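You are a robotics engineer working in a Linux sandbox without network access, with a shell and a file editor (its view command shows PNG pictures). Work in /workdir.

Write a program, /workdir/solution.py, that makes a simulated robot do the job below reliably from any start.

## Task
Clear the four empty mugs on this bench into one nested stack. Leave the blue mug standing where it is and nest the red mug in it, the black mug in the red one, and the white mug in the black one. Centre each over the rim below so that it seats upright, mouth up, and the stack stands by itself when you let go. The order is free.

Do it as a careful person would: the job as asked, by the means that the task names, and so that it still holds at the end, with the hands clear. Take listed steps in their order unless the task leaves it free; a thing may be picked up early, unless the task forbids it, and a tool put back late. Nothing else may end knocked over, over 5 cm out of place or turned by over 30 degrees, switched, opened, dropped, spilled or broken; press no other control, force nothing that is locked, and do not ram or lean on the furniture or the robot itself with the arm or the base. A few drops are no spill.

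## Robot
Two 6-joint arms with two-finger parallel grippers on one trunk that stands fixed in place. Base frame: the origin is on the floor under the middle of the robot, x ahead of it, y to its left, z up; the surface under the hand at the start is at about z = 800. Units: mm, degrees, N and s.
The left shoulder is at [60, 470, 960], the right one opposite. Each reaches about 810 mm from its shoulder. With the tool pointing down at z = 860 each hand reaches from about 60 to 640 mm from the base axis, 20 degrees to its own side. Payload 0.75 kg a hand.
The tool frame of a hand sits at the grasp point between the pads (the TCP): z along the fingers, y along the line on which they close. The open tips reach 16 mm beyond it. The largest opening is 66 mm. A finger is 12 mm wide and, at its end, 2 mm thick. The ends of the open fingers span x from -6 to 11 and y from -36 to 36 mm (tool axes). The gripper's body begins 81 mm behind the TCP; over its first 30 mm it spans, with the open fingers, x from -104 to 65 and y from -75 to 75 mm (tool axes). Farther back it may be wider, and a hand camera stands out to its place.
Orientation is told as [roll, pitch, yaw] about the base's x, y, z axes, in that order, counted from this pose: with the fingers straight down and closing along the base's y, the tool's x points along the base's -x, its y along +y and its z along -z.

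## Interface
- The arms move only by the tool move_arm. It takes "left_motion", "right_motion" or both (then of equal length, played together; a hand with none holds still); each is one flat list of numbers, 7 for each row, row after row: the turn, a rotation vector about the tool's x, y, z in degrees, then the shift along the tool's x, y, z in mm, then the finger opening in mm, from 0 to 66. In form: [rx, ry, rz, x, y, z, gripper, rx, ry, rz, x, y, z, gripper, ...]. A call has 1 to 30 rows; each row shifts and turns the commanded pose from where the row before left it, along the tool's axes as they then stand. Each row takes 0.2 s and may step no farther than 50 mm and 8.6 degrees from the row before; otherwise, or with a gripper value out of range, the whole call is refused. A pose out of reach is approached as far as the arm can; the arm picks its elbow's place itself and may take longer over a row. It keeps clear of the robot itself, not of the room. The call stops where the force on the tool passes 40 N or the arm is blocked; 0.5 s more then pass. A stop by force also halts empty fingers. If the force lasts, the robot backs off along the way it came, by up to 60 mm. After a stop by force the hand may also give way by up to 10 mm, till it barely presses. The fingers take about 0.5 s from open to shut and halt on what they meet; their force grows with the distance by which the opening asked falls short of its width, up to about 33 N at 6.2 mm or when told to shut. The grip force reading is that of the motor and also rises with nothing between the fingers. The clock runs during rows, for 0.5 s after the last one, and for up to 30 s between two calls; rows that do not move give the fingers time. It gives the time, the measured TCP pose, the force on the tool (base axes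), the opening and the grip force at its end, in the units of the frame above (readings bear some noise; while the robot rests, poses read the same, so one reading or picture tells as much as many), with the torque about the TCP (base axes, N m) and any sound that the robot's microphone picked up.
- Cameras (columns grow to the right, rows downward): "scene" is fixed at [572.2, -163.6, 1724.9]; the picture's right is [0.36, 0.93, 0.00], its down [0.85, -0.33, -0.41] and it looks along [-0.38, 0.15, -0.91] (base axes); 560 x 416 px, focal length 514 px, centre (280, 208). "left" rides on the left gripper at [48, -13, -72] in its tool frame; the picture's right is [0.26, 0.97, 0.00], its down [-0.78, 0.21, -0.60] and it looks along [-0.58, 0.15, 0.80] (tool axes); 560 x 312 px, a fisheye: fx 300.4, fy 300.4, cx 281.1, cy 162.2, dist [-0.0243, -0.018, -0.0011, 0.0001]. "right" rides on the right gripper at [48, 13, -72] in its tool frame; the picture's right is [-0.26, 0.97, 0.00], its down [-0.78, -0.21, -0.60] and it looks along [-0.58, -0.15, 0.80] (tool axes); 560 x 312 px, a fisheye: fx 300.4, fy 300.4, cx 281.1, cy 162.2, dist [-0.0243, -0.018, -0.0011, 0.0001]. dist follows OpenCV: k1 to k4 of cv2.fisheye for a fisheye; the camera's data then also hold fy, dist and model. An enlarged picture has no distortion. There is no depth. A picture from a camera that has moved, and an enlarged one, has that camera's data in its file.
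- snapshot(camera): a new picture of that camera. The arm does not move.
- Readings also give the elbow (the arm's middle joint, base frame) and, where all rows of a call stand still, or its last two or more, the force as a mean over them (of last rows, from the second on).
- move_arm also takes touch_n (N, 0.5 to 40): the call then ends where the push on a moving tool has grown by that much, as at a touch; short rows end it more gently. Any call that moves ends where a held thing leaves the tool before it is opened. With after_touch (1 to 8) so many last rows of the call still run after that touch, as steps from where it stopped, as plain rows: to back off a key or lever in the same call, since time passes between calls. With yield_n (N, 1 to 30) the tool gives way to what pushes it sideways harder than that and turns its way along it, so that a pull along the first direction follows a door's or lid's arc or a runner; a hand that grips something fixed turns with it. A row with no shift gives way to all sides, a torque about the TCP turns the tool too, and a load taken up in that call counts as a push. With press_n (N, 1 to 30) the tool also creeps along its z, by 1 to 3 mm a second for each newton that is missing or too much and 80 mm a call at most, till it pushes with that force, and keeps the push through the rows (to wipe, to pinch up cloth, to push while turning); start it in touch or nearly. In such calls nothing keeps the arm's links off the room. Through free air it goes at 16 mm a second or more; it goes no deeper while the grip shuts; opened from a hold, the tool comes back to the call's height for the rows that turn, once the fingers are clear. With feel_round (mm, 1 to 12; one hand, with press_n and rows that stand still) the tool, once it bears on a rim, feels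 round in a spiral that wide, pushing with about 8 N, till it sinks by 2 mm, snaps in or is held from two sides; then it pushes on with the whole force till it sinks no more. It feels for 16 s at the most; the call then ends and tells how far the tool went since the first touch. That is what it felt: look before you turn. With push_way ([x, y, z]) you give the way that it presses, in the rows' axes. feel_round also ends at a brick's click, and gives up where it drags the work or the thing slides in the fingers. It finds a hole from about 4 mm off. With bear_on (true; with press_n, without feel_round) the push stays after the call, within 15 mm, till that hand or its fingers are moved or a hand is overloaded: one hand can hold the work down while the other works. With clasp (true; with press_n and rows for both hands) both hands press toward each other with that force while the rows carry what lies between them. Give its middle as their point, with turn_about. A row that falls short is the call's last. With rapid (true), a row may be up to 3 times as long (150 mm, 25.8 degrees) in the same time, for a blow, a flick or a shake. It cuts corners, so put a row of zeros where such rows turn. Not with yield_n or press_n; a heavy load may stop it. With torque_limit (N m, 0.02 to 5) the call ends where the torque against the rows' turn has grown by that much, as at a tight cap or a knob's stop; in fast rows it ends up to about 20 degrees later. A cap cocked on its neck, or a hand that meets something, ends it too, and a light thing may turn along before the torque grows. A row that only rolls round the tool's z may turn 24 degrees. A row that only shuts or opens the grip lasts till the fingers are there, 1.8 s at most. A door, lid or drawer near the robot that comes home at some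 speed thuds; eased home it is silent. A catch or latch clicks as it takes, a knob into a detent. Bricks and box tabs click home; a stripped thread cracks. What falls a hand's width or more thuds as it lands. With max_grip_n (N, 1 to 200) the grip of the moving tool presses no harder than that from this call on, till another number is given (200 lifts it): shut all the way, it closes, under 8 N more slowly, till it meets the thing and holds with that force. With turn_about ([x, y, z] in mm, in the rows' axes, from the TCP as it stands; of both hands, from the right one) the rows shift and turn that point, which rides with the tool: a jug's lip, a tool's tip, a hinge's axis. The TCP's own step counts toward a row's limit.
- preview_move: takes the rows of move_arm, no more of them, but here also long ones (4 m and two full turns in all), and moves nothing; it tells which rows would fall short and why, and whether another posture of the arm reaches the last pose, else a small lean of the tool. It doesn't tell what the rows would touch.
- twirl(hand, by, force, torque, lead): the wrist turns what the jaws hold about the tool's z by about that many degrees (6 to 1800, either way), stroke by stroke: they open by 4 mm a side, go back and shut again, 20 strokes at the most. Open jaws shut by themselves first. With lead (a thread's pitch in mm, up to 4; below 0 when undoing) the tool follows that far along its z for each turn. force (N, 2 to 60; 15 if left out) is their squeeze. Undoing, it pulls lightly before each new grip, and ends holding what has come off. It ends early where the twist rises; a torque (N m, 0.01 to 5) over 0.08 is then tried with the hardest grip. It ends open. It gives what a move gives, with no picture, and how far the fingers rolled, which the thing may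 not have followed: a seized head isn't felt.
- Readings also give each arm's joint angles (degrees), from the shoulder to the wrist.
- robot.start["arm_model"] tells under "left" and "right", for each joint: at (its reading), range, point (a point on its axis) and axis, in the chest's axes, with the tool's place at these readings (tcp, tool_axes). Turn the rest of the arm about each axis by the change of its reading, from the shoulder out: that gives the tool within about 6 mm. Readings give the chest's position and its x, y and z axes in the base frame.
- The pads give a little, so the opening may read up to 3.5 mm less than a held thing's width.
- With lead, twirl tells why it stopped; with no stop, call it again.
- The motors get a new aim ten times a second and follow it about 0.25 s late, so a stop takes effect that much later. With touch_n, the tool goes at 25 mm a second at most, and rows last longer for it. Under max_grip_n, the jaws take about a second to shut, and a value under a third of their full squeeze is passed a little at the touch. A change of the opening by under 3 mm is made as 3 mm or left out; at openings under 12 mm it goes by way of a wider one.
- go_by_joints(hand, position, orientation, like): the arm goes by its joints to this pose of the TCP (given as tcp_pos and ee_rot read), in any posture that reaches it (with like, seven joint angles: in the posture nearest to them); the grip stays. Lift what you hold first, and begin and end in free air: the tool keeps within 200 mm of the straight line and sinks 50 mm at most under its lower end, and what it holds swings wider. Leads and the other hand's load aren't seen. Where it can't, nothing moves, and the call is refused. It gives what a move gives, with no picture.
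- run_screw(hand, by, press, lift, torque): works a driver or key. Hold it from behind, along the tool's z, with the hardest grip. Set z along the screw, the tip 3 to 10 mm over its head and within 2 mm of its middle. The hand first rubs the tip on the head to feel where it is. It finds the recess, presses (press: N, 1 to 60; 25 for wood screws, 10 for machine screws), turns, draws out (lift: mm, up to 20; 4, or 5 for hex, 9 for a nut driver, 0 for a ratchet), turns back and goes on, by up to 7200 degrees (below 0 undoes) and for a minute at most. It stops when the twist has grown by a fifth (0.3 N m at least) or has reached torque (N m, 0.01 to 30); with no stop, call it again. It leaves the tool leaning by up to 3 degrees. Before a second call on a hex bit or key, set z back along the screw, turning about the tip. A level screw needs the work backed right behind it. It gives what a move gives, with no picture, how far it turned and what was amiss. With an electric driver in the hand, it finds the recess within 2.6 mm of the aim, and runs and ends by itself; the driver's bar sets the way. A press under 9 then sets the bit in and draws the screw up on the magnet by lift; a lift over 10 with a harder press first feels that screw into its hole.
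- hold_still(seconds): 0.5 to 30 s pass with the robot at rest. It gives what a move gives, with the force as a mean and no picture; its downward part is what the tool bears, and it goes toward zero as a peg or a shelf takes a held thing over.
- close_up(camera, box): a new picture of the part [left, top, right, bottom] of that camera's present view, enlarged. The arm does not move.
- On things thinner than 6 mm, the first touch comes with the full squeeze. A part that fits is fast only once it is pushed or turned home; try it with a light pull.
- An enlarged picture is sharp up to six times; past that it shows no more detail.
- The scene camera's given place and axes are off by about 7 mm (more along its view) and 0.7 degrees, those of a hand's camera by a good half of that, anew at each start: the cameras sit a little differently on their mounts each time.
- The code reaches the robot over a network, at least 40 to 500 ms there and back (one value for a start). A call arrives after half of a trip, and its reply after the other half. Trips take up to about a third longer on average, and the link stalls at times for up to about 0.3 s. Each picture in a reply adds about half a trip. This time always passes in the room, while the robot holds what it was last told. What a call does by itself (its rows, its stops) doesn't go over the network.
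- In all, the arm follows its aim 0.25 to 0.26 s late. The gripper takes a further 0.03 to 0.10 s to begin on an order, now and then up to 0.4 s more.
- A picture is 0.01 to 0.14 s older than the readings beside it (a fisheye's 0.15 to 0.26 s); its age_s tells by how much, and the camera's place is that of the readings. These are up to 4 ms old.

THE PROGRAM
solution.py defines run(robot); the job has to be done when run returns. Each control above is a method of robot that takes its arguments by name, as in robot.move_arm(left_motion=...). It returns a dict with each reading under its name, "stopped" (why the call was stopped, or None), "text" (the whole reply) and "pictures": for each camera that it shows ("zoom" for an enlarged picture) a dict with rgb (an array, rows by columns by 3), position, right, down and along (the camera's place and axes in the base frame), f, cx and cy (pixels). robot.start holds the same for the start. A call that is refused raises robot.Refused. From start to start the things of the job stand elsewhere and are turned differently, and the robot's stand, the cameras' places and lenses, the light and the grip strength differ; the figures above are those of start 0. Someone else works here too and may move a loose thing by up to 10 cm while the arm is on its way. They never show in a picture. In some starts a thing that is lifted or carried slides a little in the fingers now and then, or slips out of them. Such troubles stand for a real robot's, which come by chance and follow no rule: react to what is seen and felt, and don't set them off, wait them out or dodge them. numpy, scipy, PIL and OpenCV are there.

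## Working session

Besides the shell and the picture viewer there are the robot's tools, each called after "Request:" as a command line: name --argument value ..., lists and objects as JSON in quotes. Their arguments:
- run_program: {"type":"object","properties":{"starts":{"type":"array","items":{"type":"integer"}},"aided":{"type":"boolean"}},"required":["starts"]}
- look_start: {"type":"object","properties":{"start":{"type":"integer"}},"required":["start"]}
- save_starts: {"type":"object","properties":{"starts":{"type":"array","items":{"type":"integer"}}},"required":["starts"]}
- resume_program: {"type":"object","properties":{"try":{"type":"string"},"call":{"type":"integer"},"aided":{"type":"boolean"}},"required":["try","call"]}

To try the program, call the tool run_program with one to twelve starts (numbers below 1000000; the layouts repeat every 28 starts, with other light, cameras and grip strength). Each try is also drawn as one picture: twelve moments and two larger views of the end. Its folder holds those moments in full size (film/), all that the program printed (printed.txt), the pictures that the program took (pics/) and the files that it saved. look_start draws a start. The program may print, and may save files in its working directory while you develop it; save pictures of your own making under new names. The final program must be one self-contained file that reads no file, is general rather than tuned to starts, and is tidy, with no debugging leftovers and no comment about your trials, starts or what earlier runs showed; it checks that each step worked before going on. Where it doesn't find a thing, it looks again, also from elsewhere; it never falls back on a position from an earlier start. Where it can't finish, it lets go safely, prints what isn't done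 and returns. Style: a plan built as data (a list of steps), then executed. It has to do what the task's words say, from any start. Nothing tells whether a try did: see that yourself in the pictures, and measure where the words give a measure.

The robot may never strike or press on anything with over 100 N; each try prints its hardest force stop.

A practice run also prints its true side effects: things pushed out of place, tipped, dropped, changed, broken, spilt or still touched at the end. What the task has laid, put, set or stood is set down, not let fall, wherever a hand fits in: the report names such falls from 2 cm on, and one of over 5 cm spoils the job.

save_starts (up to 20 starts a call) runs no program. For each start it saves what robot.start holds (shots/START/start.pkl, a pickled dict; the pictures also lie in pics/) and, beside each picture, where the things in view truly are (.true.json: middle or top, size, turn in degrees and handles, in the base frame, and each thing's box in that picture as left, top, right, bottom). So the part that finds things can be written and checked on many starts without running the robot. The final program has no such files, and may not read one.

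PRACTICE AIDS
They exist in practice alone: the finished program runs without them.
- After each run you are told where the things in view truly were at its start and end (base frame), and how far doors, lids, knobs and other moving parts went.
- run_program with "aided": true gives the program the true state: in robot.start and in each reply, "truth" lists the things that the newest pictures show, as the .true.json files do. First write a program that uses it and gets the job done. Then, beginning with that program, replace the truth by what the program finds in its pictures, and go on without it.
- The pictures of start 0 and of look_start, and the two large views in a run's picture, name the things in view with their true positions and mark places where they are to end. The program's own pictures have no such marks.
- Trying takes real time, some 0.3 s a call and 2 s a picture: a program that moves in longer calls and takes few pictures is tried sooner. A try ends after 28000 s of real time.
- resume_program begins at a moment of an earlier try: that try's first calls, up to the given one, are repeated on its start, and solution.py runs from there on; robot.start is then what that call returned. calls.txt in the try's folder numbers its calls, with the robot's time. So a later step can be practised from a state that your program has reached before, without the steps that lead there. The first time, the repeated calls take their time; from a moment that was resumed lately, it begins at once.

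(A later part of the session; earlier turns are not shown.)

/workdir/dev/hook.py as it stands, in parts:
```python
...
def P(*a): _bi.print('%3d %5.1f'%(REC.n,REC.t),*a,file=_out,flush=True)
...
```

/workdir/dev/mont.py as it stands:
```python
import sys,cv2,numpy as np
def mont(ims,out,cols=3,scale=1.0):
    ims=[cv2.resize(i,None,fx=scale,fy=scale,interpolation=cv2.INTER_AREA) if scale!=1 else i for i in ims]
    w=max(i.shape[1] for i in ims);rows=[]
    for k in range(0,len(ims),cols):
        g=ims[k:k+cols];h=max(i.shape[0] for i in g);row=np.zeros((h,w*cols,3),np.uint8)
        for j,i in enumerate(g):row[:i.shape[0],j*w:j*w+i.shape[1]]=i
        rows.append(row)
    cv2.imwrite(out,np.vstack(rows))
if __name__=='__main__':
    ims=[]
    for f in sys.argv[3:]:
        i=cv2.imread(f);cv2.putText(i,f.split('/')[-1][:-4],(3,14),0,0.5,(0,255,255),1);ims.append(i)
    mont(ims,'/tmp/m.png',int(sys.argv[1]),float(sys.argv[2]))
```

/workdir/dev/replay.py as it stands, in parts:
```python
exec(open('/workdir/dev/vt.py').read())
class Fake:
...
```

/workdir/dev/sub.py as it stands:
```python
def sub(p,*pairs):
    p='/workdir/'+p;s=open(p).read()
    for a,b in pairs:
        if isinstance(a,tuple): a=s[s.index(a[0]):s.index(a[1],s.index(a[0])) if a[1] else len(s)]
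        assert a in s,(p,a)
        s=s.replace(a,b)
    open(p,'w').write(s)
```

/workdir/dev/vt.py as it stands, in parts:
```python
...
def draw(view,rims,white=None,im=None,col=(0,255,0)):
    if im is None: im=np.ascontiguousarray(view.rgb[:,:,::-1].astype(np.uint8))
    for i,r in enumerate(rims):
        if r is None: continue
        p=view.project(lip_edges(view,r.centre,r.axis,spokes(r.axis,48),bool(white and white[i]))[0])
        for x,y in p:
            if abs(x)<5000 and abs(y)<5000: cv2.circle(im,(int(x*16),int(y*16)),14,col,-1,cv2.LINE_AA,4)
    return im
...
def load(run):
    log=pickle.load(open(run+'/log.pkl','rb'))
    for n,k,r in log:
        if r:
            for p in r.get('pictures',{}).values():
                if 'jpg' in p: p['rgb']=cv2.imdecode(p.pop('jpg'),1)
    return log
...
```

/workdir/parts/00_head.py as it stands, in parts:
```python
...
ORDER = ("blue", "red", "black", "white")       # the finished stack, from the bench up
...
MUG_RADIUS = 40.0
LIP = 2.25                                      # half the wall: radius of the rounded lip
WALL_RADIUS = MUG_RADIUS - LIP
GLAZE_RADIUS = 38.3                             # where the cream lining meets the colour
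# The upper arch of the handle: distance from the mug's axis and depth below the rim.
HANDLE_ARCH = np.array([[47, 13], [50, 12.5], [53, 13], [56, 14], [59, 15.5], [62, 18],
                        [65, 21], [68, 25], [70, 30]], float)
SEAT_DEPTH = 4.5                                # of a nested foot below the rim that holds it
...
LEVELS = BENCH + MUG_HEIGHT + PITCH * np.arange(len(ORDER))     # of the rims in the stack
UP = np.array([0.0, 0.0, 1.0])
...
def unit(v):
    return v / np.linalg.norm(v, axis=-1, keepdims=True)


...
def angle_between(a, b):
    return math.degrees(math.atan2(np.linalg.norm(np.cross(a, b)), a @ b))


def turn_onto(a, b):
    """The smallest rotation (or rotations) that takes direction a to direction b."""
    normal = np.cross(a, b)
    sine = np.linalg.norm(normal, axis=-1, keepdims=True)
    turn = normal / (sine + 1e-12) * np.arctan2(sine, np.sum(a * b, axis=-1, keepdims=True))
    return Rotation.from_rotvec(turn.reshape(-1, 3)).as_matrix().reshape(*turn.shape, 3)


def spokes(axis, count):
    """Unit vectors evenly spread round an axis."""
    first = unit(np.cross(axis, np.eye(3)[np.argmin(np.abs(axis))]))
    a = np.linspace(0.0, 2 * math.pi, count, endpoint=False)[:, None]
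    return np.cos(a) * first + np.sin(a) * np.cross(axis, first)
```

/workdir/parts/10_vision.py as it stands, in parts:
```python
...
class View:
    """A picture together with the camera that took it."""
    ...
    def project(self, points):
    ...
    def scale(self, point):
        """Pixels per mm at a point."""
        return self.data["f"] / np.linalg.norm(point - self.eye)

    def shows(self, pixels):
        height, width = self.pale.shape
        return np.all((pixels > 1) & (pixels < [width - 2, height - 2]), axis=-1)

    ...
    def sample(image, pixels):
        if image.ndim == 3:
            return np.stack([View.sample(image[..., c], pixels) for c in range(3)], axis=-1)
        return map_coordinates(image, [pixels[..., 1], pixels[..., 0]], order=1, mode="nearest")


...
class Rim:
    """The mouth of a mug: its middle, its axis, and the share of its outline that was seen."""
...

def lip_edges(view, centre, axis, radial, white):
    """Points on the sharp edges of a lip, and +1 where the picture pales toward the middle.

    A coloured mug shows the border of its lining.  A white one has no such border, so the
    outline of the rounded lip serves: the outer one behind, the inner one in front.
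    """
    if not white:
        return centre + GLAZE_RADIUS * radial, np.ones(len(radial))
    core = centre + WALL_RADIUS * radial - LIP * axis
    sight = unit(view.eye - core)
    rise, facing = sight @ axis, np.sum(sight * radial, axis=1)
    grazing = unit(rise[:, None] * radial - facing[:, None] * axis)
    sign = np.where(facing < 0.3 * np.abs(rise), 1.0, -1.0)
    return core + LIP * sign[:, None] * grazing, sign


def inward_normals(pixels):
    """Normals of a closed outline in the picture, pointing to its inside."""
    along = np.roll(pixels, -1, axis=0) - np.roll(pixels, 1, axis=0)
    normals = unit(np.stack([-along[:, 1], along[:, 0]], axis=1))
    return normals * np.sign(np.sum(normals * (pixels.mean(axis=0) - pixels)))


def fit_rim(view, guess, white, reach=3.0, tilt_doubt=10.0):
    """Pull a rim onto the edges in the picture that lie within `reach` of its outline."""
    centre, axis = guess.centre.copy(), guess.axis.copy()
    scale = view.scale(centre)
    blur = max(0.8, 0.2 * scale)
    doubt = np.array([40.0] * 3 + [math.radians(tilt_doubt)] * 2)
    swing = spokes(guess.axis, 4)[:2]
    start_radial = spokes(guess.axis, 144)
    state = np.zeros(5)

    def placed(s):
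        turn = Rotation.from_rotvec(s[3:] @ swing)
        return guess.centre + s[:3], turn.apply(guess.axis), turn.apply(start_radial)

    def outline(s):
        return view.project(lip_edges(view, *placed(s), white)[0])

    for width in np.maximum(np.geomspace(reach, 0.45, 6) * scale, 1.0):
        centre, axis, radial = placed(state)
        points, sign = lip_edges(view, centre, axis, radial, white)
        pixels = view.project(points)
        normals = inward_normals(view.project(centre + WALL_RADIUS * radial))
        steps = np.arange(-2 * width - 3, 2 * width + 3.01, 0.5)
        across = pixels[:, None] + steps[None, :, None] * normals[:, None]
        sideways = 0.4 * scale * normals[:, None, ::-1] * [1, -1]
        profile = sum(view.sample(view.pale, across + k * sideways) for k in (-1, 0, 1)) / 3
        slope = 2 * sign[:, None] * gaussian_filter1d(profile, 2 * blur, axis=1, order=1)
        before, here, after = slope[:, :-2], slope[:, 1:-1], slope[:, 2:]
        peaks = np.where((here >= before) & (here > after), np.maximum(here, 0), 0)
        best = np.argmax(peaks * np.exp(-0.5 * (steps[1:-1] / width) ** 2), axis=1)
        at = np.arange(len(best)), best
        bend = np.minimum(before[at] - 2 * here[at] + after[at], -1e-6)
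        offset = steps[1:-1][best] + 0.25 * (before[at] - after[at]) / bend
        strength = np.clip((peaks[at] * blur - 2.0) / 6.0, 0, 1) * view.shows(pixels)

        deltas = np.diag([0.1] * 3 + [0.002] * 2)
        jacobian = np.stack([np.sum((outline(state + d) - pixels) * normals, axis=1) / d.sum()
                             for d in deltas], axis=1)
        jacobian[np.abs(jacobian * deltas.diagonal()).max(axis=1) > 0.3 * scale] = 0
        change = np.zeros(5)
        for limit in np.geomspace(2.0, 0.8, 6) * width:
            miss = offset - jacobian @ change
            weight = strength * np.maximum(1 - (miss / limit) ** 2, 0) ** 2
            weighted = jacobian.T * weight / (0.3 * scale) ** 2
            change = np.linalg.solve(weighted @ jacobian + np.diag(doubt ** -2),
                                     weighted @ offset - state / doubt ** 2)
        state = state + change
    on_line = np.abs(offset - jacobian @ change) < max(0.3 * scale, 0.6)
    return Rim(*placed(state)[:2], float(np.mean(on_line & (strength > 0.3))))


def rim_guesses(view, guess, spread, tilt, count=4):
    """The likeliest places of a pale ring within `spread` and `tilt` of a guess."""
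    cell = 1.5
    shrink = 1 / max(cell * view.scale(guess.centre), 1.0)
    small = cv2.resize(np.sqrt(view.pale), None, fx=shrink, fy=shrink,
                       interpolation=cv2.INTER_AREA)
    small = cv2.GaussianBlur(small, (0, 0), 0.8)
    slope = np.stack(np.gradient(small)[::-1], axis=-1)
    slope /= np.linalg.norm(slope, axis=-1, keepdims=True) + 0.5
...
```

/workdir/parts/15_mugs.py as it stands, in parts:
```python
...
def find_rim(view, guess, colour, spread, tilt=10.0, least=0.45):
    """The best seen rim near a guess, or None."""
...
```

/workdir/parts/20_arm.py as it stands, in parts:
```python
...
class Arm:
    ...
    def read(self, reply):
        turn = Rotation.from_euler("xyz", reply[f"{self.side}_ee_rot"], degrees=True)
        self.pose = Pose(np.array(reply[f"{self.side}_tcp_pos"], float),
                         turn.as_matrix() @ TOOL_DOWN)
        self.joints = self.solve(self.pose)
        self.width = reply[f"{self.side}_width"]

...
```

View /tmp/m.png

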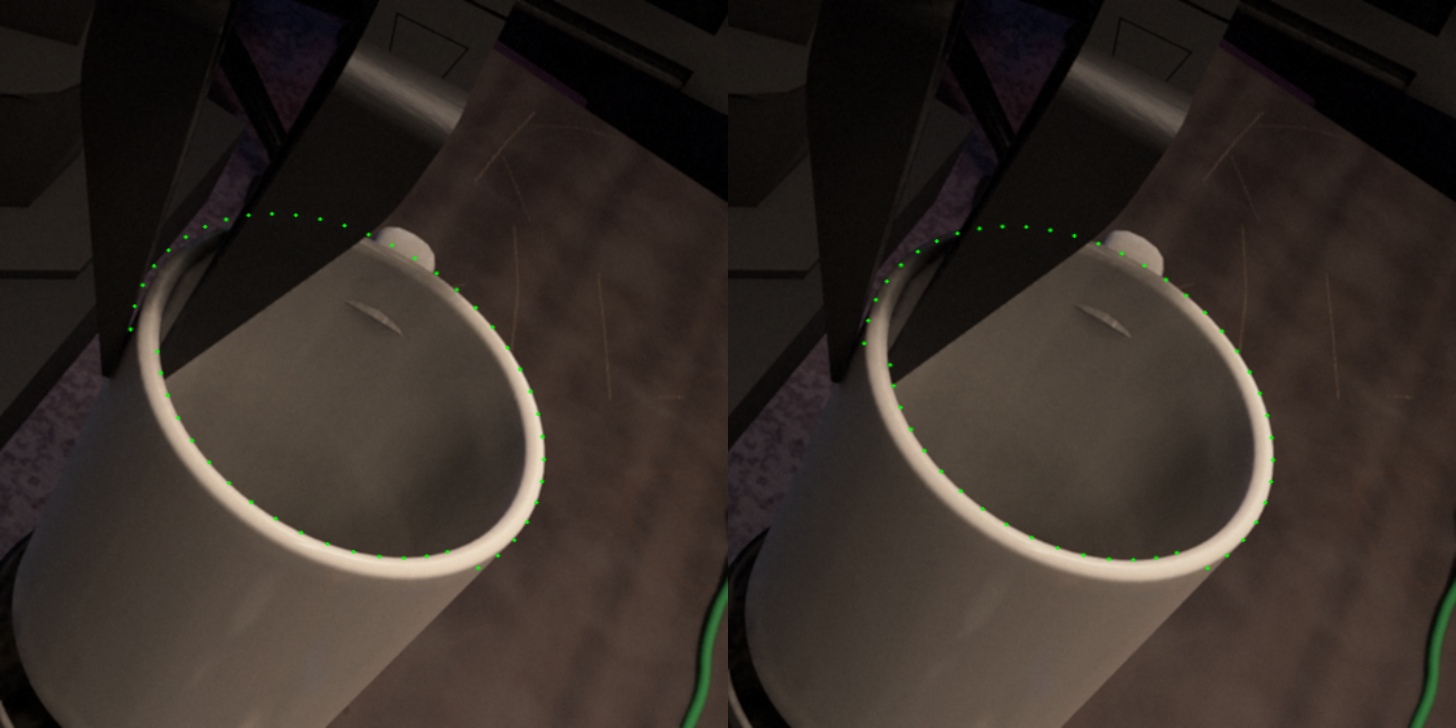

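```bash
cd /workdir; cat > dev/mkbench.py <<'E'
# collect seat pictures -> /tmp/bench.pkl : sequences of (view, top fit, tool pose, width), with base view
exec(open('/workdir/dev/vt.py').read())
seqs=[]
for run in sorted(sum([glob.glob('/workdir/runs/'+a) for a in sys.argv[1:]],[])):
    log=load(run);n=0;seq=None;last={};zoom=None
    for name,k,r in log[1:]:
        if r is not None:
            n+=1
            if 'left_tcp_pos' in r: last=r
            if name=='close_up': zoom=r['pictures']['zoom'];cam=k['camera'];truth=r.get('truth')
        elif name=='note:watch': seq=dict(run=run[14:],n=n,base_view=zoom,cam=cam,frames=[]);seqs.append(seq)
        elif name=='note:seat':
            s='left' if cam=='right' else 'right';seq['base']=k['base']
            seq['frames'].append(dict(n=n,view=zoom,top=k['top'],off=k['off'],axis=k['axis'],place=np.array(last[s+'_tcp_pos']),rot=last[s+'_ee_rot'],w=last[s+'_width'],truth=[t for t in truth or [] if t['name']=='mug']))
seqs=[s for s in seqs if len(s['frames'])>3]
for s in seqs: s['storey']=int(np.argmin(abs(LEVELS-s['frames'][-1]['place'][2]+(0 if s['frames'][-1]['w']<20 else 50))))
print([(s['run'][4:],s['storey'],len(s['frames'])) for s in seqs])
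pickle.dump(seqs,open('/tmp/bench.pkl','wb'))
E
python3 dev/mkbench.py '012_*' '013_*' '014_*'; nproc; cat > dev/bench.py <<'E'
exec(open('/workdir/dev/vt.py').read())
from multiprocessing import Pool
seqs=pickle.load(open('/tmp/bench.pkl','rb'))
if len(sys.argv)>1: exec(open(sys.argv[1]).read())
def one(s):
    c=ORDER[s['storey']];out=[];prev=None;F=[f for f in s['frames']]
    for f in F[1:]:
        v=View(f['view']);rng=np.random.default_rng(f['n'])
        g=Rim(f['top'][0]+rng.normal(0,1.5,3),unit(f['top'][1]+rng.normal(0,.02,3)))
        r=find_rim(v,g,c,10,5);f['fit']=r
        if r is None: out.append([np.nan]*3);prev=None;continue
        R=Rotation.from_euler('xyz',f['rot'],degrees=True).as_matrix()
        if prev is not None and f['w']<12 and prev[0]['w']<12 and min(f['off'][2],prev[0]['off'][2])>2.5 and abs(f['w']-prev[0]['w'])<.3:
            p,pr,pR=prev;T=R@pR.T;ax=T@pr.axis
            arm=(pr.centre-np.mean([q['top'][0]-q['place'] for q in F[1:2]],0)-p['place'])
            foot=pr.foot+(f['place']-p['place'])+(ax-pr.axis)*-83
            out.append([np.linalg.norm(r.foot-foot),angle_between(ax,r.axis),r.seen])
        prev=f,r,R
    return np.array(out).reshape(-1,3)
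with Pool(4) as P: R=P.map(one,seqs)
for k in (1,2,3):
    A=np.vstack([r for r,s in zip(R,seqs) if s['storey']==k]);bad=np.isnan(A[:,0]);A=A[~bad]
    print(ORDER[k],len(A),'lost',bad.sum(),'foot',np.percentile(A[:,0],[50,80,95]),'tilt',np.percentile(A[:,1],[50,80,95]),'seen',np.percentile(A[:,2],[5,50]))
print(' '.join('%s/%d:%.1f'%(s['run'].replace('_start','s'),s['storey'],np.nanmedian(r[:,0])) for r,s in zip(R,seqs) if len(r) and np.nanmedian(r[:,0])>1.8))
E
time python3 dev/bench.py
```

```text
[('start1', 1, 9), ('start1', 2, 13), ('start1', 3, 5), ('start1', 3, 10), ('start2', 1, 10), ('start4', 1, 15), ('start4', 2, 10), ('start7', 1, 8), ('start7', 2, 8), ('start7', 3, 8), ('start10', 1, 14), ('start10', 2, 8), ('start10', 3, 8), ('start11', 1, 6), ('start11', 2, 8), ('start11', 3, 14), ('start16', 1, 8), ('start16', 2, 17), ('start16', 3, 14), ('start4', 1, 7), ('start4', 2, 11), ('start8', 1, 7), ('start8', 2, 7), ('start8', 3, 31), ('start10', 1, 7), ('start10', 2, 8), ('start10', 3, 31), ('start10', 3, 9), ('start15', 1, 17), ('start15', 2, 9), ('start2', 1, 7), ('start21', 1, 15), ('start21', 2, 7), ('start21', 3, 11), ('start27', 1, 8), ('start27', 2, 7), ('start27', 3, 14), ('start4', 1, 10), ('start4', 2, 8), ('start4', 3, 11)]
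2
red 59 lost 0 foot [0.93 1.66 2.19] tilt [0.11 0.21 0.31] seen [0.67 0.76]
black 53 lost 0 foot [0.76 1.6  5.74] tilt [0.11 0.3  0.69] seen [0.71 0.78]
white 103 lost 0 foot [0.79 3.22 7.45] tilt [0.15 0.54 1.44] seen [0.57 0.75]
012s4/1:1.9 014s10/3:3.7 014s10/3:3.3 014s21/2:2.2 014s27/2:4.5
real	0m17.038s
user	0m31.059s
sys	0m1.351s
```

```bash
cd /workdir; cat > /tmp/v1.py <<'E'
def find_rim(view, guess, colour, spread, tilt=10.0, least=0.45):
    white=colour=='white'
    gs=rim_guesses(view, guess, spread, tilt)
    g=gs[0]
    gs=gs[:3]+[guess]+[Rim(view.eye+k*(g.centre-view.eye),guess.axis) for k in (.975,1.025)]
    rims = [fit_rim(view, g, white) for g in gs]
    rims = [rim for rim in rims if rim.seen >= least
            and np.linalg.norm(rim.centre - guess.centre) < 1.5 * spread + 10]
    return max(rims, key=lambda rim: rim.seen, default=None)
E
python3 dev/bench.py /tmp/v1.py
cat > /tmp/f3.py <<'E'
exec(open('/workdir/dev/vt.py').read())
seqs=pickle.load(open('/tmp/bench.pkl','rb'));ims=[]
if len(sys.argv)>1: exec(open(sys.argv[1]).read())
for run,st,k in [('014_start27',2,0),('014_start21',2,0),('013_start8',3,0),('014_start10',3,1),('012_start4',1,0),('014_start27',3,0)]:
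    s=[s for s in seqs if s['run']==run and s['storey']==st][k];f=s['frames'][3];v=View(f['view'])
    im=draw(v,[find_rim(v,Rim(*f['top']),ORDER[st],10,5)],[st==3]);im=cv2.resize(im,(440,440));ims.append((255*(im/255.)**.7).astype(np.uint8))
    print(run,st,[ (f['off'].round(1).tolist()) for f in s['frames'][1:7]])
cv2.imwrite('/tmp/m.png',np.vstack([np.hstack(ims[:3]),np.hstack(ims[3:])]))
E
python3 /tmp/f3.py
```

```text
red 59 lost 0 foot [0.92 1.67 2.19] tilt [0.11 0.21 0.31] seen [0.69 0.76]
black 53 lost 0 foot [0.76 1.6  3.85] tilt [0.11 0.3  0.61] seen [0.71 0.78]
white 103 lost 0 foot [0.79 2.69 7.29] tilt [0.14 0.44 1.38] seen [0.57 0.75]
012s4/1:1.9 014s10/3:2.9 014s21/2:2.2 014s27/2:4.5
014_start27 2 [[3.8, 23.7, 41.3], [-3.7, 1.6, 26.1], [1.1, 2.4, 12.0], [0.6, -0.0, 1.9], [0.3, -0.3, 0.4], [0.2, -0.7, 0.3]]
014_start21 2 [[-8.6, -11.4, 17.5], [2.1, 3.2, 24.3], [0.2, 0.2, 10.3], [0.1, -1.1, 1.2], [0.1, -1.0, 1.1], [0.1, -0.9, 1.1]]
013_start8 3 [[15.9, 12.3, 43.0], [-3.3, 0.9, 23.5], [2.0, -0.4, 6.1], [0.5, -1.0, 7.2], [1.0, 0.5, 3.7], [0.9, 0.3, 3.5]]
014_start10 3 [[-17.6, -8.5, 31.1], [-2.8, 1.6, 22.2], [3.3, 2.5, 8.2], [-2.1, -3.6, 16.8], [-0.0, 1.6, 9.8], [1.3, -0.7, 8.9]]
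012_start4 1 [[0.2, 8.0, 39.2], [2.8, 2.3, 25.6], [-0.5, 0.6, 12.6], [-0.9, -0.4, 7.6], [0.1, -0.8, 1.0], [0.1, -0.7, 0.9]]
014_start27 3 [[-1.4, -16.5, 36.6], [1.8, 1.0, 24.7], [0.8, -1.5, 3.3], [2.2, -1.1, -0.1], [7.9, 0.1, 8.7], [-0.4, -0.6, 23.9]]
```

View /tmp/m.png

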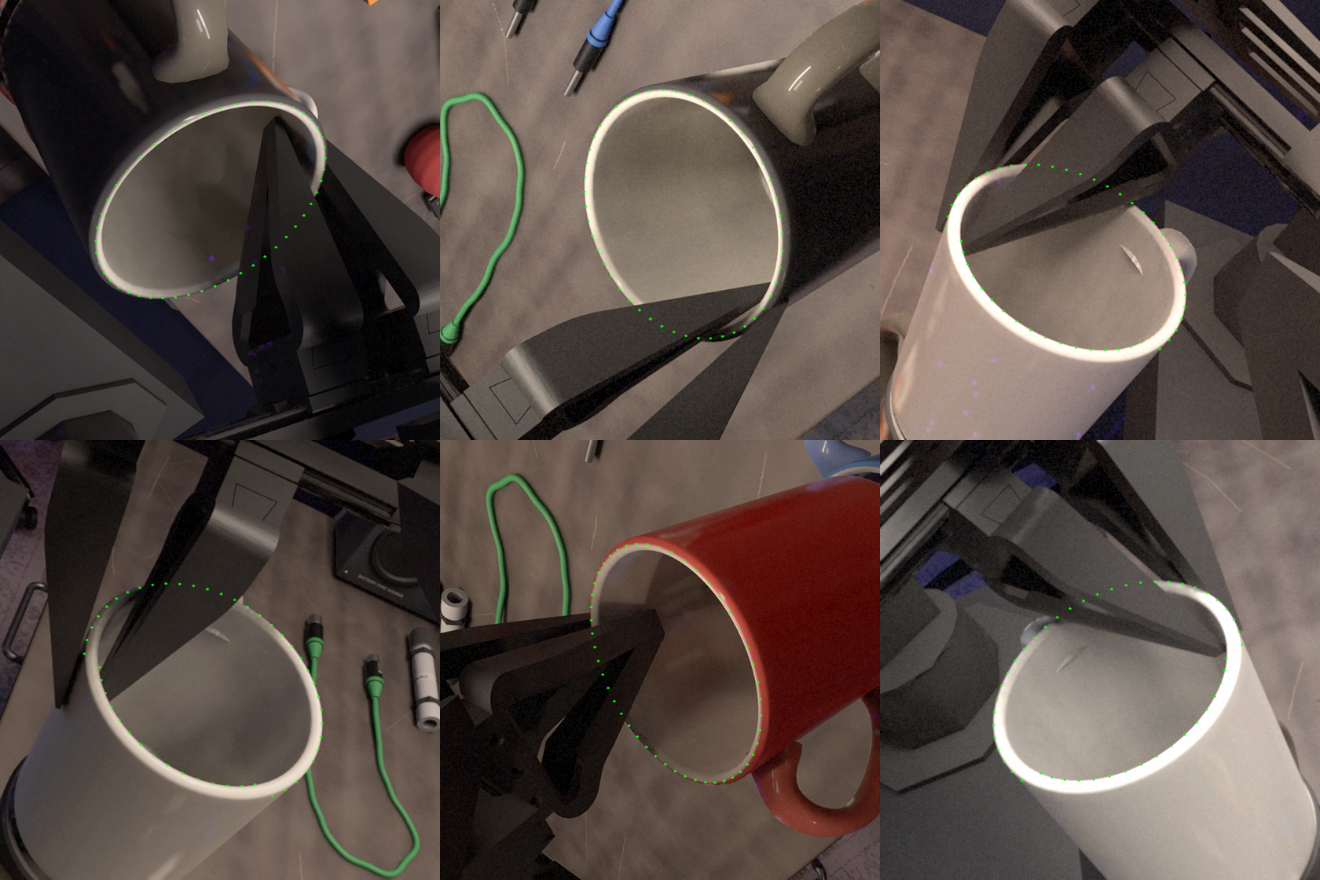

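```bash
cd /workdir; cat > /tmp/e.py <<'E'
exec(open('/workdir/dev/sub.py').read())
sub('parts/10_vision.py',(('def lip_edges','def inward_normals'),'''def sharp_edges(view, centre, axis, radial, white):
    """Points on the sharp edges of a mug, and for each the way in which the picture pales.

    A coloured mug shows the border of its lining.  A white one has no such border, so the
    outline of the rounded lip serves, the outer one behind and the inner one in front, and
    after these points come those on the outline of its body.
    """
    ring = centre + (WALL_RADIUS * radial - LIP * axis if white else GLAZE_RADIUS * radial)
    sight = unit(view.eye - ring)
    rise, facing = sight @ axis, np.sum(sight * radial, axis=1)
    outward = unit(rise[:, None] * radial - facing[:, None] * axis)
    if not white:
        return ring, -outward
    outward[facing > 0.3 * np.abs(rise)] *= -1
    across = np.cross(axis, view.eye - centre)
    cosine = min(BODY_RADIUS / np.linalg.norm(across), 1.0)
    flanks = np.repeat([cosine * unit(np.cross(across, axis))
                        + sign * math.sqrt(1 - cosine ** 2) * unit(across) for sign in (1, -1)],
                       len(BODY_DEPTHS), axis=0)
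    body = centre + BODY_RADIUS * flanks - np.tile(BODY_DEPTHS, 2)[:, None] * axis
    return np.vstack([ring + LIP * outward, body]), -np.vstack([outward, flanks])


'''),
("view.project(lip_edges(view, *placed(s), white)[0])","view.project(sharp_edges(view, *placed(s), white)[0])"),
(("        centre, axis, radial = placed(state)\n","        steps = np.arange"),'''        points, paling = sharp_edges(view, *placed(state), white)
        pixels = view.project(points)
        normals = unit(view.project(points + 0.1 * paling) - pixels)
'''),
("2 * sign[:, None] * gaussian","2 * gaussian"),
("    centre, axis = guess.centre.copy(), guess.axis.copy()\n    scale = view.scale(centre)","    scale = view.scale(guess.centre)"),
("float(np.mean(on_line & (strength > 0.3))))","float(np.mean((on_line & (strength > 0.3))[:len(start_radial)])))"))
sub('parts/00_head.py',("GLAZE_RADIUS = 38.3 ","BODY_RADIUS = 39.5\nBODY_DEPTHS = np.arange(10.0, 80.0, 3.0)        # below the rim: where the wall is straight\nGLAZE_RADIUS = 38.3 "))
sub('dev/vt.py',('lip_edges','sharp_edges'))
E
python3 /tmp/e.py; cat > /tmp/f4.py <<'E'
exec(open('/workdir/dev/vt.py').read())
seqs=pickle.load(open('/tmp/bench.pkl','rb'))
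BODY_DEPTHS_=np.arange(6,94,6.);BD=BODY_DEPTHS
for s in seqs:
    f=s['frames'][-1]
    if s['storey']!=3 or f['w']<20: continue
    v=View(f['view']);BODY_DEPTHS=np.zeros(0);r=fit_rim(v,Rim(*f['top']),True);BODY_DEPTHS=BODY_DEPTHS_
    p,w=sharp_edges(v,r.centre,r.axis,spokes(r.axis,4),True);p,w=p[4:],w[4:]
    o=np.arange(-3,3,.05);pr=sum(v.sample(v.pale,v.project(p[:,None]-o[:,None]*w[:,None]+k*r.axis)) for k in (-2,-1,0,1,2))
    e=o[np.argmin(gaussian_filter1d(pr,4,axis=1,order=1),axis=1)].reshape(2,-1)+BODY_RADIUS
    print(s['run'],'%.2f'%r.seen,f['off'].round(1),e.mean(0).round(1),np.median(e[0]-e[1]).round(2))
E
python3 /tmp/f4.py
```

```text
012_start1 0.65 [-0.8 -0.3  0.9] [40.8 38.2 38.6 38.2 40.6 40.5 39.7 38.8 38.7 38.6 38.5 38.4 38.3 38.3 40.7] -1.0
012_start7 0.76 [-0.2 -1.7  3.3] [38.8 40.1 40.5 38.5 40.4 39.4 38.3 38.1 38.4 38.9 40.  38.4 37.3 38.  38.9] -0.9
013_start10 0.89 [-1.4 -1.4  2.1] [39.5 38.7 39.7 40.1 40.6 40.9 39.2 39.1 39.  38.9 38.6 38.7 38.6 38.4 38.4] 0.55
013_start11 0.93 [ 1.1 -0.7  1.2] [39.5 38.8 39.4 39.2 39.1 38.9 38.8 38.6 38.5 38.3 38.2 38.  37.9 38.  38.1] -0.05
013_start16 0.92 [-0.8 -0.6  0.6] [39.5 38.8 38.1 39.6 39.4 39.3 40.9 40.1 41.8 40.8 38.7 40.4 38.  38.  38. ] -0.3
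013_start8 0.94 [-2.5 -4.3  3.3] [39.5 38.7 39.4 39.3 39.2 39.  38.9 38.7 38.6 38.4 38.3 38.1 38.  38.2 38.4] 0.15
014_start21 0.96 [ 0.3 -1.2  1.2] [39.7 39.8 39.6 38.1 39.4 39.3 39.2 39.1 39.  38.9 38.8 38.6 38.5 39.9 38.5] 0.5
014_start27 0.93 [-1.1 -0.9 -0.8] [39.6 38.8 38.1 39.5 39.4 39.3 39.2 39.  39.  38.9 38.8 38.6 38.6 38.5 38.6] -0.7
014_start4 0.90 [ 0.  -1.3  1.6] [39.6 38.8 37.4 39.6 40.7 41.1 41.1 40.9 38.  38.1 39.1 39.  38.8 38.8 38.7] -0.1
```

```bash
cd /workdir; cat > /tmp/e.py <<'E'
exec(open('/workdir/dev/sub.py').read())
sub('parts/10_vision.py',("min(BODY_RADIUS / np","min(MUG_RADIUS / np"),
(("    flanks = np.repeat(","def inward_normals"),'''    flanks = np.array([cosine * unit(np.cross(across, axis))
                       + sign * math.sqrt(1 - cosine ** 2) * unit(across) for sign in (1, -1)])
    body = centre + FLANK[:, :1] * flanks[:, None] - FLANK[:, 1:] * axis
    return (np.vstack([ring + LIP * outward, *body]),
            -np.vstack([outward, flanks.repeat(len(FLANK), axis=0)]))


'''))
sub('parts/00_head.py',(("BODY_RADIUS = 39.5","GLAZE_RADIUS"),""),
("# The upper arch of the handle: distance from the mug's axis and depth below the rim.\n","# The outer wall and the handle's upper arch: distance from the mug's axis and depth below the rim.\nFLANK = np.linspace([39.6, 9.0], [38.3, 78.0], 24)\n"))
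E
python3 /tmp/e.py; python3 dev/bench.py; python3 dev/bench.py /tmp/v1.py; cat > /tmp/f5.py <<'E'
exec(open('/workdir/dev/vt.py').read())
if len(sys.argv)>1: exec(open(sys.argv[1]).read())
seqs=pickle.load(open('/tmp/bench.pkl','rb'))
for k in (1,2,3):
  for s in seqs:
    if s['storey']!=k: continue
    F=[f for f in s['frames'] if f['w']>12][-2:];o=''
    if not F: continue
    for f in F:
        v=View(f['view']);r=find_rim(v,Rim(*f['top']),ORDER[k],10,5);b=Rim(*s['base'])
        up=turn_onto(r.axis if 0 else f['top'][1],f['axis'])
        o+=' %s->%s t%.1f'%(f['off'].round(1),(up@(r.foot-b.centre+SEAT_DEPTH*b.axis)).round(1),angle_between(up@r.axis,UP))
    if k==3: print(s['run'],o,[t['tilt'] for t in F[-1]['truth'] if t['centre'][2]>1100])
    else: print(F[-1]['off'].round(1),end='')
  print()
E
python3 /tmp/f5.py
```

```text
red 59 lost 0 foot [0.92 1.67 2.19] tilt [0.11 0.21 0.31] seen [0.67 0.76]
black 53 lost 0 foot [0.76 1.6  5.74] tilt [0.11 0.3  0.7 ] seen [0.71 0.78]
white 101 lost 1 foot [0.77 2.32 7.  ] tilt [0.13 0.38 1.14] seen [0.6  0.76]
012s4/1:1.9 014s10/3:2.3 014s10/3:5.0 014s21/2:2.2 014s27/2:4.5
red 59 lost 0 foot [0.92 1.69 2.19] tilt [0.11 0.21 0.31] seen [0.69 0.76]
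black 53 lost 0 foot [0.76 1.6  3.85] tilt [0.11 0.3  0.63] seen [0.71 0.78]
white 101 lost 1 foot [0.7  2.03 7.08] tilt [0.13 0.34 1.13] seen [0.61 0.76]
012s4/1:1.9 014s10/3:2.2 014s21/2:2.2 014s27/2:4.5
[1.1 0.2 0.6][-0.7 -0.9  0.1][-1.3 -1.4  1.1][-0.5 -1.6  2.1][0.  1.  0.1][-0.1  0.4  0.7][0.2 0.4 1.7][0.1 1.2 0.2][-0.9 -0.8 -0.3][-0.2 -0.6  1.6][-0.4  0.2 -1. ][0.4 0.1 0.2][ 0.3 -1.   1. ][-0.2 -0.6  0.2][-0.3  1.9  0.3]
[-0.3 -1.2  2. ][-0.1 -1.1  2.8][-0.5 -0.5 -0.3][-0.1 -0.2  1.4][-0.6 -0.5  0.5][-1.4 -0.1  1.1][-1.8 -1.6  1.8][ 0.   0.5 -0.8][-1.  -1.6  1. ][-1.  -0.2  2.1][ 0.1 -0.9  1.1][ 0.2 -0.7  0.3][ 0.1 -0.2  1.6]
012_start1  [-1.3  0.2  1.3]->[-0.3 -0.5  0.4] t0.8 [-0.8 -0.3  0.9]->[-0.2 -0.7  0.6] t0.7 [3]
012_start7  [-0.4 -1.3  3.1]->[-0.8 -0.7  2.8] t0.1 [-0.2 -1.7  3.3]->[-0.6 -1.2  3. ] t0.3 [2]
013_start10  [-1.5  0.2  1.4]->[-1.1 -2.6  2.7] t2.3 [-1.4 -1.4  2.1]->[-1.1 -2.7  2.9] t2.2 [2]
013_start11  [ 1.1 -0.6  1.2]->[ 1.1 -1.3  0.9] t0.9 [ 1.1 -0.7  1.2]->[ 1.  -1.6  0.8] t0.9 [1]
013_start16  [-0.2 -0.7  0.5]->[-0.2 -0.8  0.4] t0.1 [-0.8 -0.6  0.6]->[-0.8 -0.6  0.5] t0.1 [0]
013_start8  [-1.5 -4.   3.3]->[-1.7 -4.4  3.2] t0.2 [-2.5 -4.3  3.3]->[-2.8 -4.8  3.1] t1.1 [2]
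014_start10  [ 0.1 -2.9 -0.2]->[-0.3 -2.9 -0.1] t3.3 [4]
014_start21  [ 0.2 -0.9  1.1]->[0.1 0.3 1.5] t0.5 [ 0.3 -1.2  1.2]->[ 0.3 -0.1  1.7] t0.3 [2]
014_start27  [-1.2 -1.  -0.9]->[-1.4 -2.  -0.5] t1.1 [-1.1 -0.9 -0.8]->[-1.3 -1.5 -0.4] t0.9 [2]
014_start4  [ 0.4 -1.1  1.3]->[ 0.5 -1.3  1.4] t0.3 [ 0.  -1.3  1.6]->[ 0.1 -1.7  1.8] t0.2 [1]
```

```bash
cd /workdir; cat > /tmp/f6.py <<'E'
exec(open('/workdir/dev/vt.py').read())
if len(sys.argv)>1: exec(open(sys.argv[1]).read())
seqs=pickle.load(open('/tmp/bench.pkl','rb'))
for run,k in (('014_start10',0),('013_start8',0),('014_start27',0)):
    s=[s for s in seqs if s['run']==run and s['storey']==3][k];print(run);rows=[]
    for f in s['frames'][1:19]:
        v=View(f['view']);r=find_rim(v,Rim(*f['top']),'white',10,5)
        R=Rotation.from_euler('xyz',f['rot'],degrees=True).as_matrix()
        if f['w']<12 and r: rows.append([f['n'],*(R.T@(r.centre-f['place'])),*np.degrees(R.T@r.axis)[:2],f['off'][2],100*r.seen,f['w']])
    rows=np.array(rows);rows[:,1:6]-=np.median(rows[:,1:6],0)
    np.set_printoptions(precision=1);print(rows.T[1:-1])
E
python3 /tmp/f6.py /tmp/v1.py
```

```text
014_start10
[[ 2.4  0.  -2.2 -2.3  2.6 -0.5 -1.   3.8 -2.8 -1.3  2.8 -3.1 -1.   1.1  0.4  1.6  3.1]
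 [ 0.   0.2  0.1 -0.4 -1.   0.2  0.  -0.8  0.3  0.5 -0.5  0.4  0.  -0.5 -0.2 -1.  -1.2]
 [ 6.5  4.7  4.   4.1  0.2 -1.3 -0.9  0.4 -2.3 -1.2  0.  -2.1 -1.2 -0.5 -0.6  0.1  0.5]
 [ 2.6  2.8  3.1  3.1 -0.4  0.   0.1 -0.7  0.3 -0.  -0.6  0.2  0.  -0.4 -0.3 -0.3 -0.6]
 [-0.4 -0.7 -1.  -0.9  0.6  0.  -0.1  0.7 -0.1  0.   0.6 -0.1  0.   0.4  0.3 -0.   0.2]
 [20.3 23.2  4.1 -0.1 12.5 21.7 12.3 16.2  8.2 26.8 16.6  9.7 11.3  7.1  9.   7.4  9.5]
 [71.5 77.8 70.8 69.4 66.7 72.2 72.9 65.3 66.7 73.6 63.9 66.  75.  68.1 70.8 71.5 66.7]]
013_start8
[[-0.4 -0.8 -0.6 -0.7 -0.5 -0.7 -0.5 -0.5  0.1  0.   0.4  0.3  2.   2.1  2.3  2.3  2.6]
 [ 0.7  0.   0.1  0.2  0.3  0.2  0.3  0.3  0.  -0.2 -0.1 -0.3 -0.9 -1.  -1.  -0.9 -0.8]
 [ 1.3 -0.9 -0.7 -0.5 -0.8 -0.7 -0.6 -0.5  0.  -0.1  0.   0.   3.2  2.6  2.6  2.8  2.4]
 [ 0.2  0.1  0.1  0.   0.   0.   0.  -0.   0.  -0.   0.  -0.1 -1.7 -1.7 -1.8 -1.7 -1.8]
 [ 0.8  0.4  0.4  0.4  0.3  0.3  0.2  0.2  0.  -0.3 -0.6 -0.9 -2.7 -2.9 -3.2 -3.3 -3.3]
 [43.  23.5  6.1  7.2  3.7  3.5  3.6  3.5  3.7  3.5  3.7  3.4 14.8 15.6  3.7  3.8  3.7]
 [79.9 79.9 79.2 79.9 79.9 79.2 80.6 79.9 80.6 79.9 80.6 79.9 80.6 80.6 79.9 79.9 81.2]]
014_start27
[[ 0.8  2.5  3.9 -0.  -1.  -0.1 -0.6 -0.7  0.   0.3]
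 [-3.1 -1.9 -1.4 -2.4 -0.   0.   0.4  0.6  0.3  0.8]
 [14.3 11.3 10.4  1.4  0.3 -0.3 -0.7 -0.4 -0.3 -0.7]
 [ 1.8  1.8  1.7 -0.   0.  -0.  -0.   0.  -0.  -0.1]
 [ 5.7  5.6  5.6  0.2  0.  -0.  -0.1 -0.2 -0.2 -0.2]
 [36.6 24.7  3.3  8.7 23.9  8.9 13.2 13.1  6.5  2.5]
 [81.9 78.5 77.1 81.2 79.9 79.2 79.2 80.6 80.6 79.9]]
```

```bash
cd /workdir; cat > /tmp/f7.py <<'E'
exec(open('/workdir/dev/vt.py').read())
exec(open('/tmp/v1.py').read())
seqs=pickle.load(open('/tmp/bench.pkl','rb'));ims=[]
s=[s for s in seqs if s['run']=='014_start10' and s['storey']==3][0]
for i in (8,9):
    f=s['frames'][i];v=View(f['view']);r=find_rim(v,Rim(*f['top']),'white',10,5);print(r,v.scale(r.centre))
    im=np.ascontiguousarray(np.clip(v.rgb[:,:,::-1]*2.2,0,255).astype(np.uint8));im=draw(v,[r],[True],im)
    ims.append(cv2.resize(im[100:,:400],None,fx=1.7,fy=1.7))
cv2.imwrite('/tmp/m.png',np.hstack([i[:760] for i in ims]))
E
python3 /tmp/f7.py
```

```text
Rim(centre=array([ 277.97,  111.47, 1179.33]), axis=array([0.05, 0.  , 1.  ]), seen=0.7291666666666666) 4.30529435046514
Rim(centre=array([ 281.27,  109.96, 1182.66]), axis=array([0.06, 0.01, 1.  ]), seen=0.6527777777777778) 4.359353642034873
```

View /tmp/m.png

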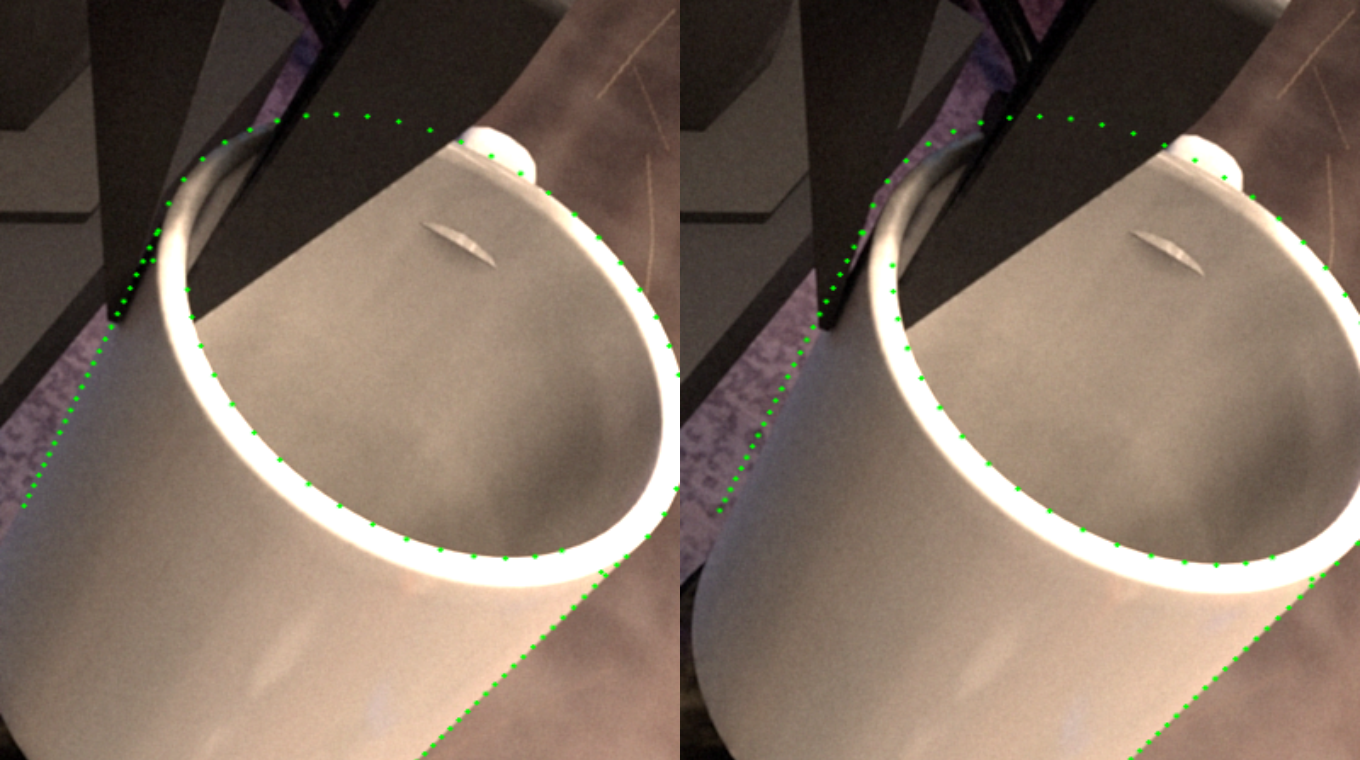

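```bash
cd /workdir; cat > /tmp/mk.py <<'E'
import sys,inspect,re
src=open('/workdir/parts/10_vision.py').read()
a,b,cap,floor=sys.argv[1:5]
s=src[src.index('def sharp_edges'):src.index('def rim_guesses')]
s=s.replace("    outward[facing > 0.3 * np.abs(rise)] *= -1\n","    ring=np.vstack([ring,ring]);ok=np.r_[facing<%s*np.abs(rise),facing>%s*np.abs(rise)];outward=np.vstack([outward,-outward]);global OK;OK=np.r_[ok,np.ones(48)]\n"%(a,b))
s=s.replace("        return ring, -outward","        OK=np.ones(len(ring));return ring, -outward").replace("global OK;","").replace('    ring = centre + (W','    global OK\n    ring = centre + (W')
s=s.replace("strength = np.clip((peaks[at] * blur - 2.0) / 6.0, 0, 1) * view.shows(pixels)","ok=OK.copy();strength = np.clip((peaks[at] * blur - %s) / 6.0, 0, %s) * view.shows(pixels)*ok"%(floor,cap))
s=s.replace("float(np.mean((on_line & (strength > 0.3))[:len(start_radial)]))","float(np.sum((on_line & (strength > 0.3))[:288])/ok[:288].sum())")
open('/tmp/v2.py','w').write(s+open('/tmp/v1.py').read())
E
for a in "0.3 0.3 3 2" "0.6 -0.3 1 2" "0.6 -0.3 3 2" "0.5 -0.1 5 2" "0.3 -0.3 3 2"; do echo "== $a"; python3 /tmp/mk.py $a; python3 dev/bench.py /tmp/v2.py | cut -c1-100; python3 /tmp/f6.py /tmp/v2.py | sed -n 2p; done
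```

```text
== 0.3 0.3 3 2
red 59 lost 0 foot [0.9  1.72 2.19] tilt [0.11 0.19 0.33] seen [0.69 0.77]
black 53 lost 0 foot [0.78 1.63 3.85] tilt [0.1  0.29 0.64] seen [0.71 0.78]
white 103 lost 0 foot [0.7  1.53 2.9 ] tilt [0.11 0.27 0.44] seen [0.58 0.76]
012s4/1:1.9 014s21/2:2.2 014s27/2:4.5
[[ 2.6  0.7  0.3  1.   0.4  0.3 -0.2  0.6  0.2 -0.2 -1.8 -1.6 -0.1  0.  -2.5 -2.6 -2. ]
== 0.6 -0.3 1 2
red 59 lost 0 foot [0.92 1.69 2.19] tilt [0.11 0.21 0.31] seen [0.69 0.76]
black 53 lost 0 foot [0.76 1.6  3.85] tilt [0.11 0.3  0.63] seen [0.71 0.78]
white 98 lost 8 foot [0.79 2.48 6.64] tilt [0.12 0.33 1.04] seen [0.52 0.64]
012s4/1:1.9 014s10/3:3.0 014s21/2:2.2 014s27/2:4.5
[[ 1.3 -0.9  1.4  1.2 -0.   0.  -2.1  0.4 -4.2 -1.8  0.4 -0.1 -2.   0.1 -0.2  0.4  1. ]
== 0.6 -0.3 3 2
red 59 lost 0 foot [0.9  1.72 2.19] tilt [0.11 0.19 0.33] seen [0.69 0.77]
black 53 lost 0 foot [0.78 1.63 3.85] tilt [0.1  0.29 0.64] seen [0.71 0.78]
white 98 lost 8 foot [0.69 1.23 2.46] tilt [0.1  0.2  0.33] seen [0.54 0.64]
012s1/3:1.8 012s4/1:1.9 014s21/2:2.2 014s27/2:4.5
[[ 1.6  1.   1.3  1.  -0.1 -0.1 -0.2 -0.   0.  -0.3  0.  -0.2  0.1  0.2 -0.1  0.5 -0.1]
== 0.5 -0.1 5 2
red 59 lost 0 foot [0.91 1.72 2.19] tilt [0.11 0.19 0.33] seen [0.69 0.77]
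black 53 lost 0 foot [0.78 1.64 3.89] tilt [0.1  0.28 0.65] seen [0.71 0.78]
white 98 lost 7 foot [0.65 1.09 2.22] tilt [0.09 0.17 0.31] seen [0.6  0.69]
012s1/3:1.9 012s4/1:1.9 014s21/2:2.2 014s27/2:4.5
[[ 1.6  0.7  1.   0.6 -0.3 -0.3 -0.3  0.  -0.  -0.5  0.  -0.4 -0.1  0.1 -0.3  0.3  0.4]
== 0.3 -0.3 3 2
red 59 lost 0 foot [0.9  1.72 2.19] tilt [0.11 0.19 0.33] seen [0.69 0.77]
black 53 lost 0 foot [0.78 1.63 3.85] tilt [0.1  0.29 0.64] seen [0.71 0.78]
white 98 lost 6 foot [0.67 1.08 2.33] tilt [0.09 0.17 0.31] seen [0.61 0.7 ]
012s1/3:1.8 012s4/1:1.9 014s21/2:2.2 014s27/2:4.5
[[ 1.4  0.8  1.1  0.7 -0.4 -0.3 -0.3  0.  -0.1 -0.5  0.  -0.4 -0.1  0.  -0.4  0.3  0.5]/workdir/dev/bench.py:24: RuntimeWarning: All-NaN slice encountered
  print(' '.join('%s/%d:%.1f'%(s['run'].replace('_start','s'),s['storey'],np.nanmedian(r[:,0])) for r,s in zip(R,seqs) if len(r) and np.nanmedian(r[:,0])>1.8))
/workdir/dev/bench.py:24: RuntimeWarning: All-NaN slice encountered
  print(' '.join('%s/%d:%.1f'%(s['run'].replace('_start','s'),s['storey'],np.nanmedian(r[:,0])) for r,s in zip(R,seqs) if len(r) and np.nanmedian(r[:,0])>1.8))
/workdir/dev/bench.py:24: RuntimeWarning: All-NaN slice encountered
  print(' '.join('%s/%d:%.1f'%(s['run'].replace('_start','s'),s['storey'],np.nanmedian(r[:,0])) for r,s in zip(R,seqs) if len(r) and np.nanmedian(r[:,0])>1.8))
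/workdir/dev/bench.py:24: RuntimeWarning: All-NaN slice encountered
  print(' '.join('%s/%d:%.1f'%(s['run'].replace('_start','s'),s['storey'],np.nanmedian(r[:,0])) for r,s in zip(R,seqs) if len(r) and np.nanmedian(r[:,0])>1.8))
```

```bash
cd /workdir; for a in "9 -9 4 2" "0.4 -0.3 4 2"; do echo "== $a"; python3 /tmp/mk.py $a; sed -i 's/least=0.45/least=0.2/' /tmp/v2.py; python3 dev/bench.py /tmp/v2.py | grep white; python3 /tmp/f5.py /tmp/v2.py | tail -11 | sed 's/^\(0[^ ]*\).*->/\1/' | tr '\n' ' '; done
```

```text
== 9 -9 4 2
white 103 lost 0 foot [0.67 1.2  2.92] tilt [0.1  0.21 0.44] seen [0.31 0.4 ]
012_start1[-0.3 -0.7  0.6] t0.7 [3] 012_start7[-0.5 -1.5  3.2] t0.3 [2] 013_start10[-1.2 -2.7  2.9] t2.2 [2] 013_start11[ 1.  -1.1  1.1] t1.0 [1] 013_start16[-0.9 -0.4  0.7] t0.2 [0] 013_start8[-2.7 -4.7  3.2] t1.1 [2] 014_start10[-0.9 -4.6  1.3] t3.6 [4] 014_start21[ 0.3 -0.3  1.6] t0.3 [2] 014_start27[-1.3 -1.  -0.7] t0.7 [2] 014_start4[-0.1 -1.8  1.9] t0.2 [1]  == 0.4 -0.3 4 2
white 103 lost 0 foot [0.62 1.07 2.26] tilt [0.09 0.17 0.3 ] seen [0.53 0.66]
012_start1[-0.3 -0.7  0.6] t0.7 [3] 012_start7[-0.5 -1.5  3.2] t0.3 [2] 013_start10[-1.2 -2.7  2.9] t2.2 [2] 013_start11[ 1.  -1.1  1.1] t1.0 [1] 013_start16[-0.9 -0.4  0.7] t0.2 [0] 013_start8[-2.7 -4.7  3.2] t1.1 [2] 014_start10[-0.9 -4.6  1.3] t3.6 [4] 014_start21[ 0.3 -0.3  1.6] t0.3 [2] 014_start27[-1.3 -1.  -0.7] t0.7 [2] 014_start4[-0.1 -1.8  1.9] t0.2 [1]  
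```

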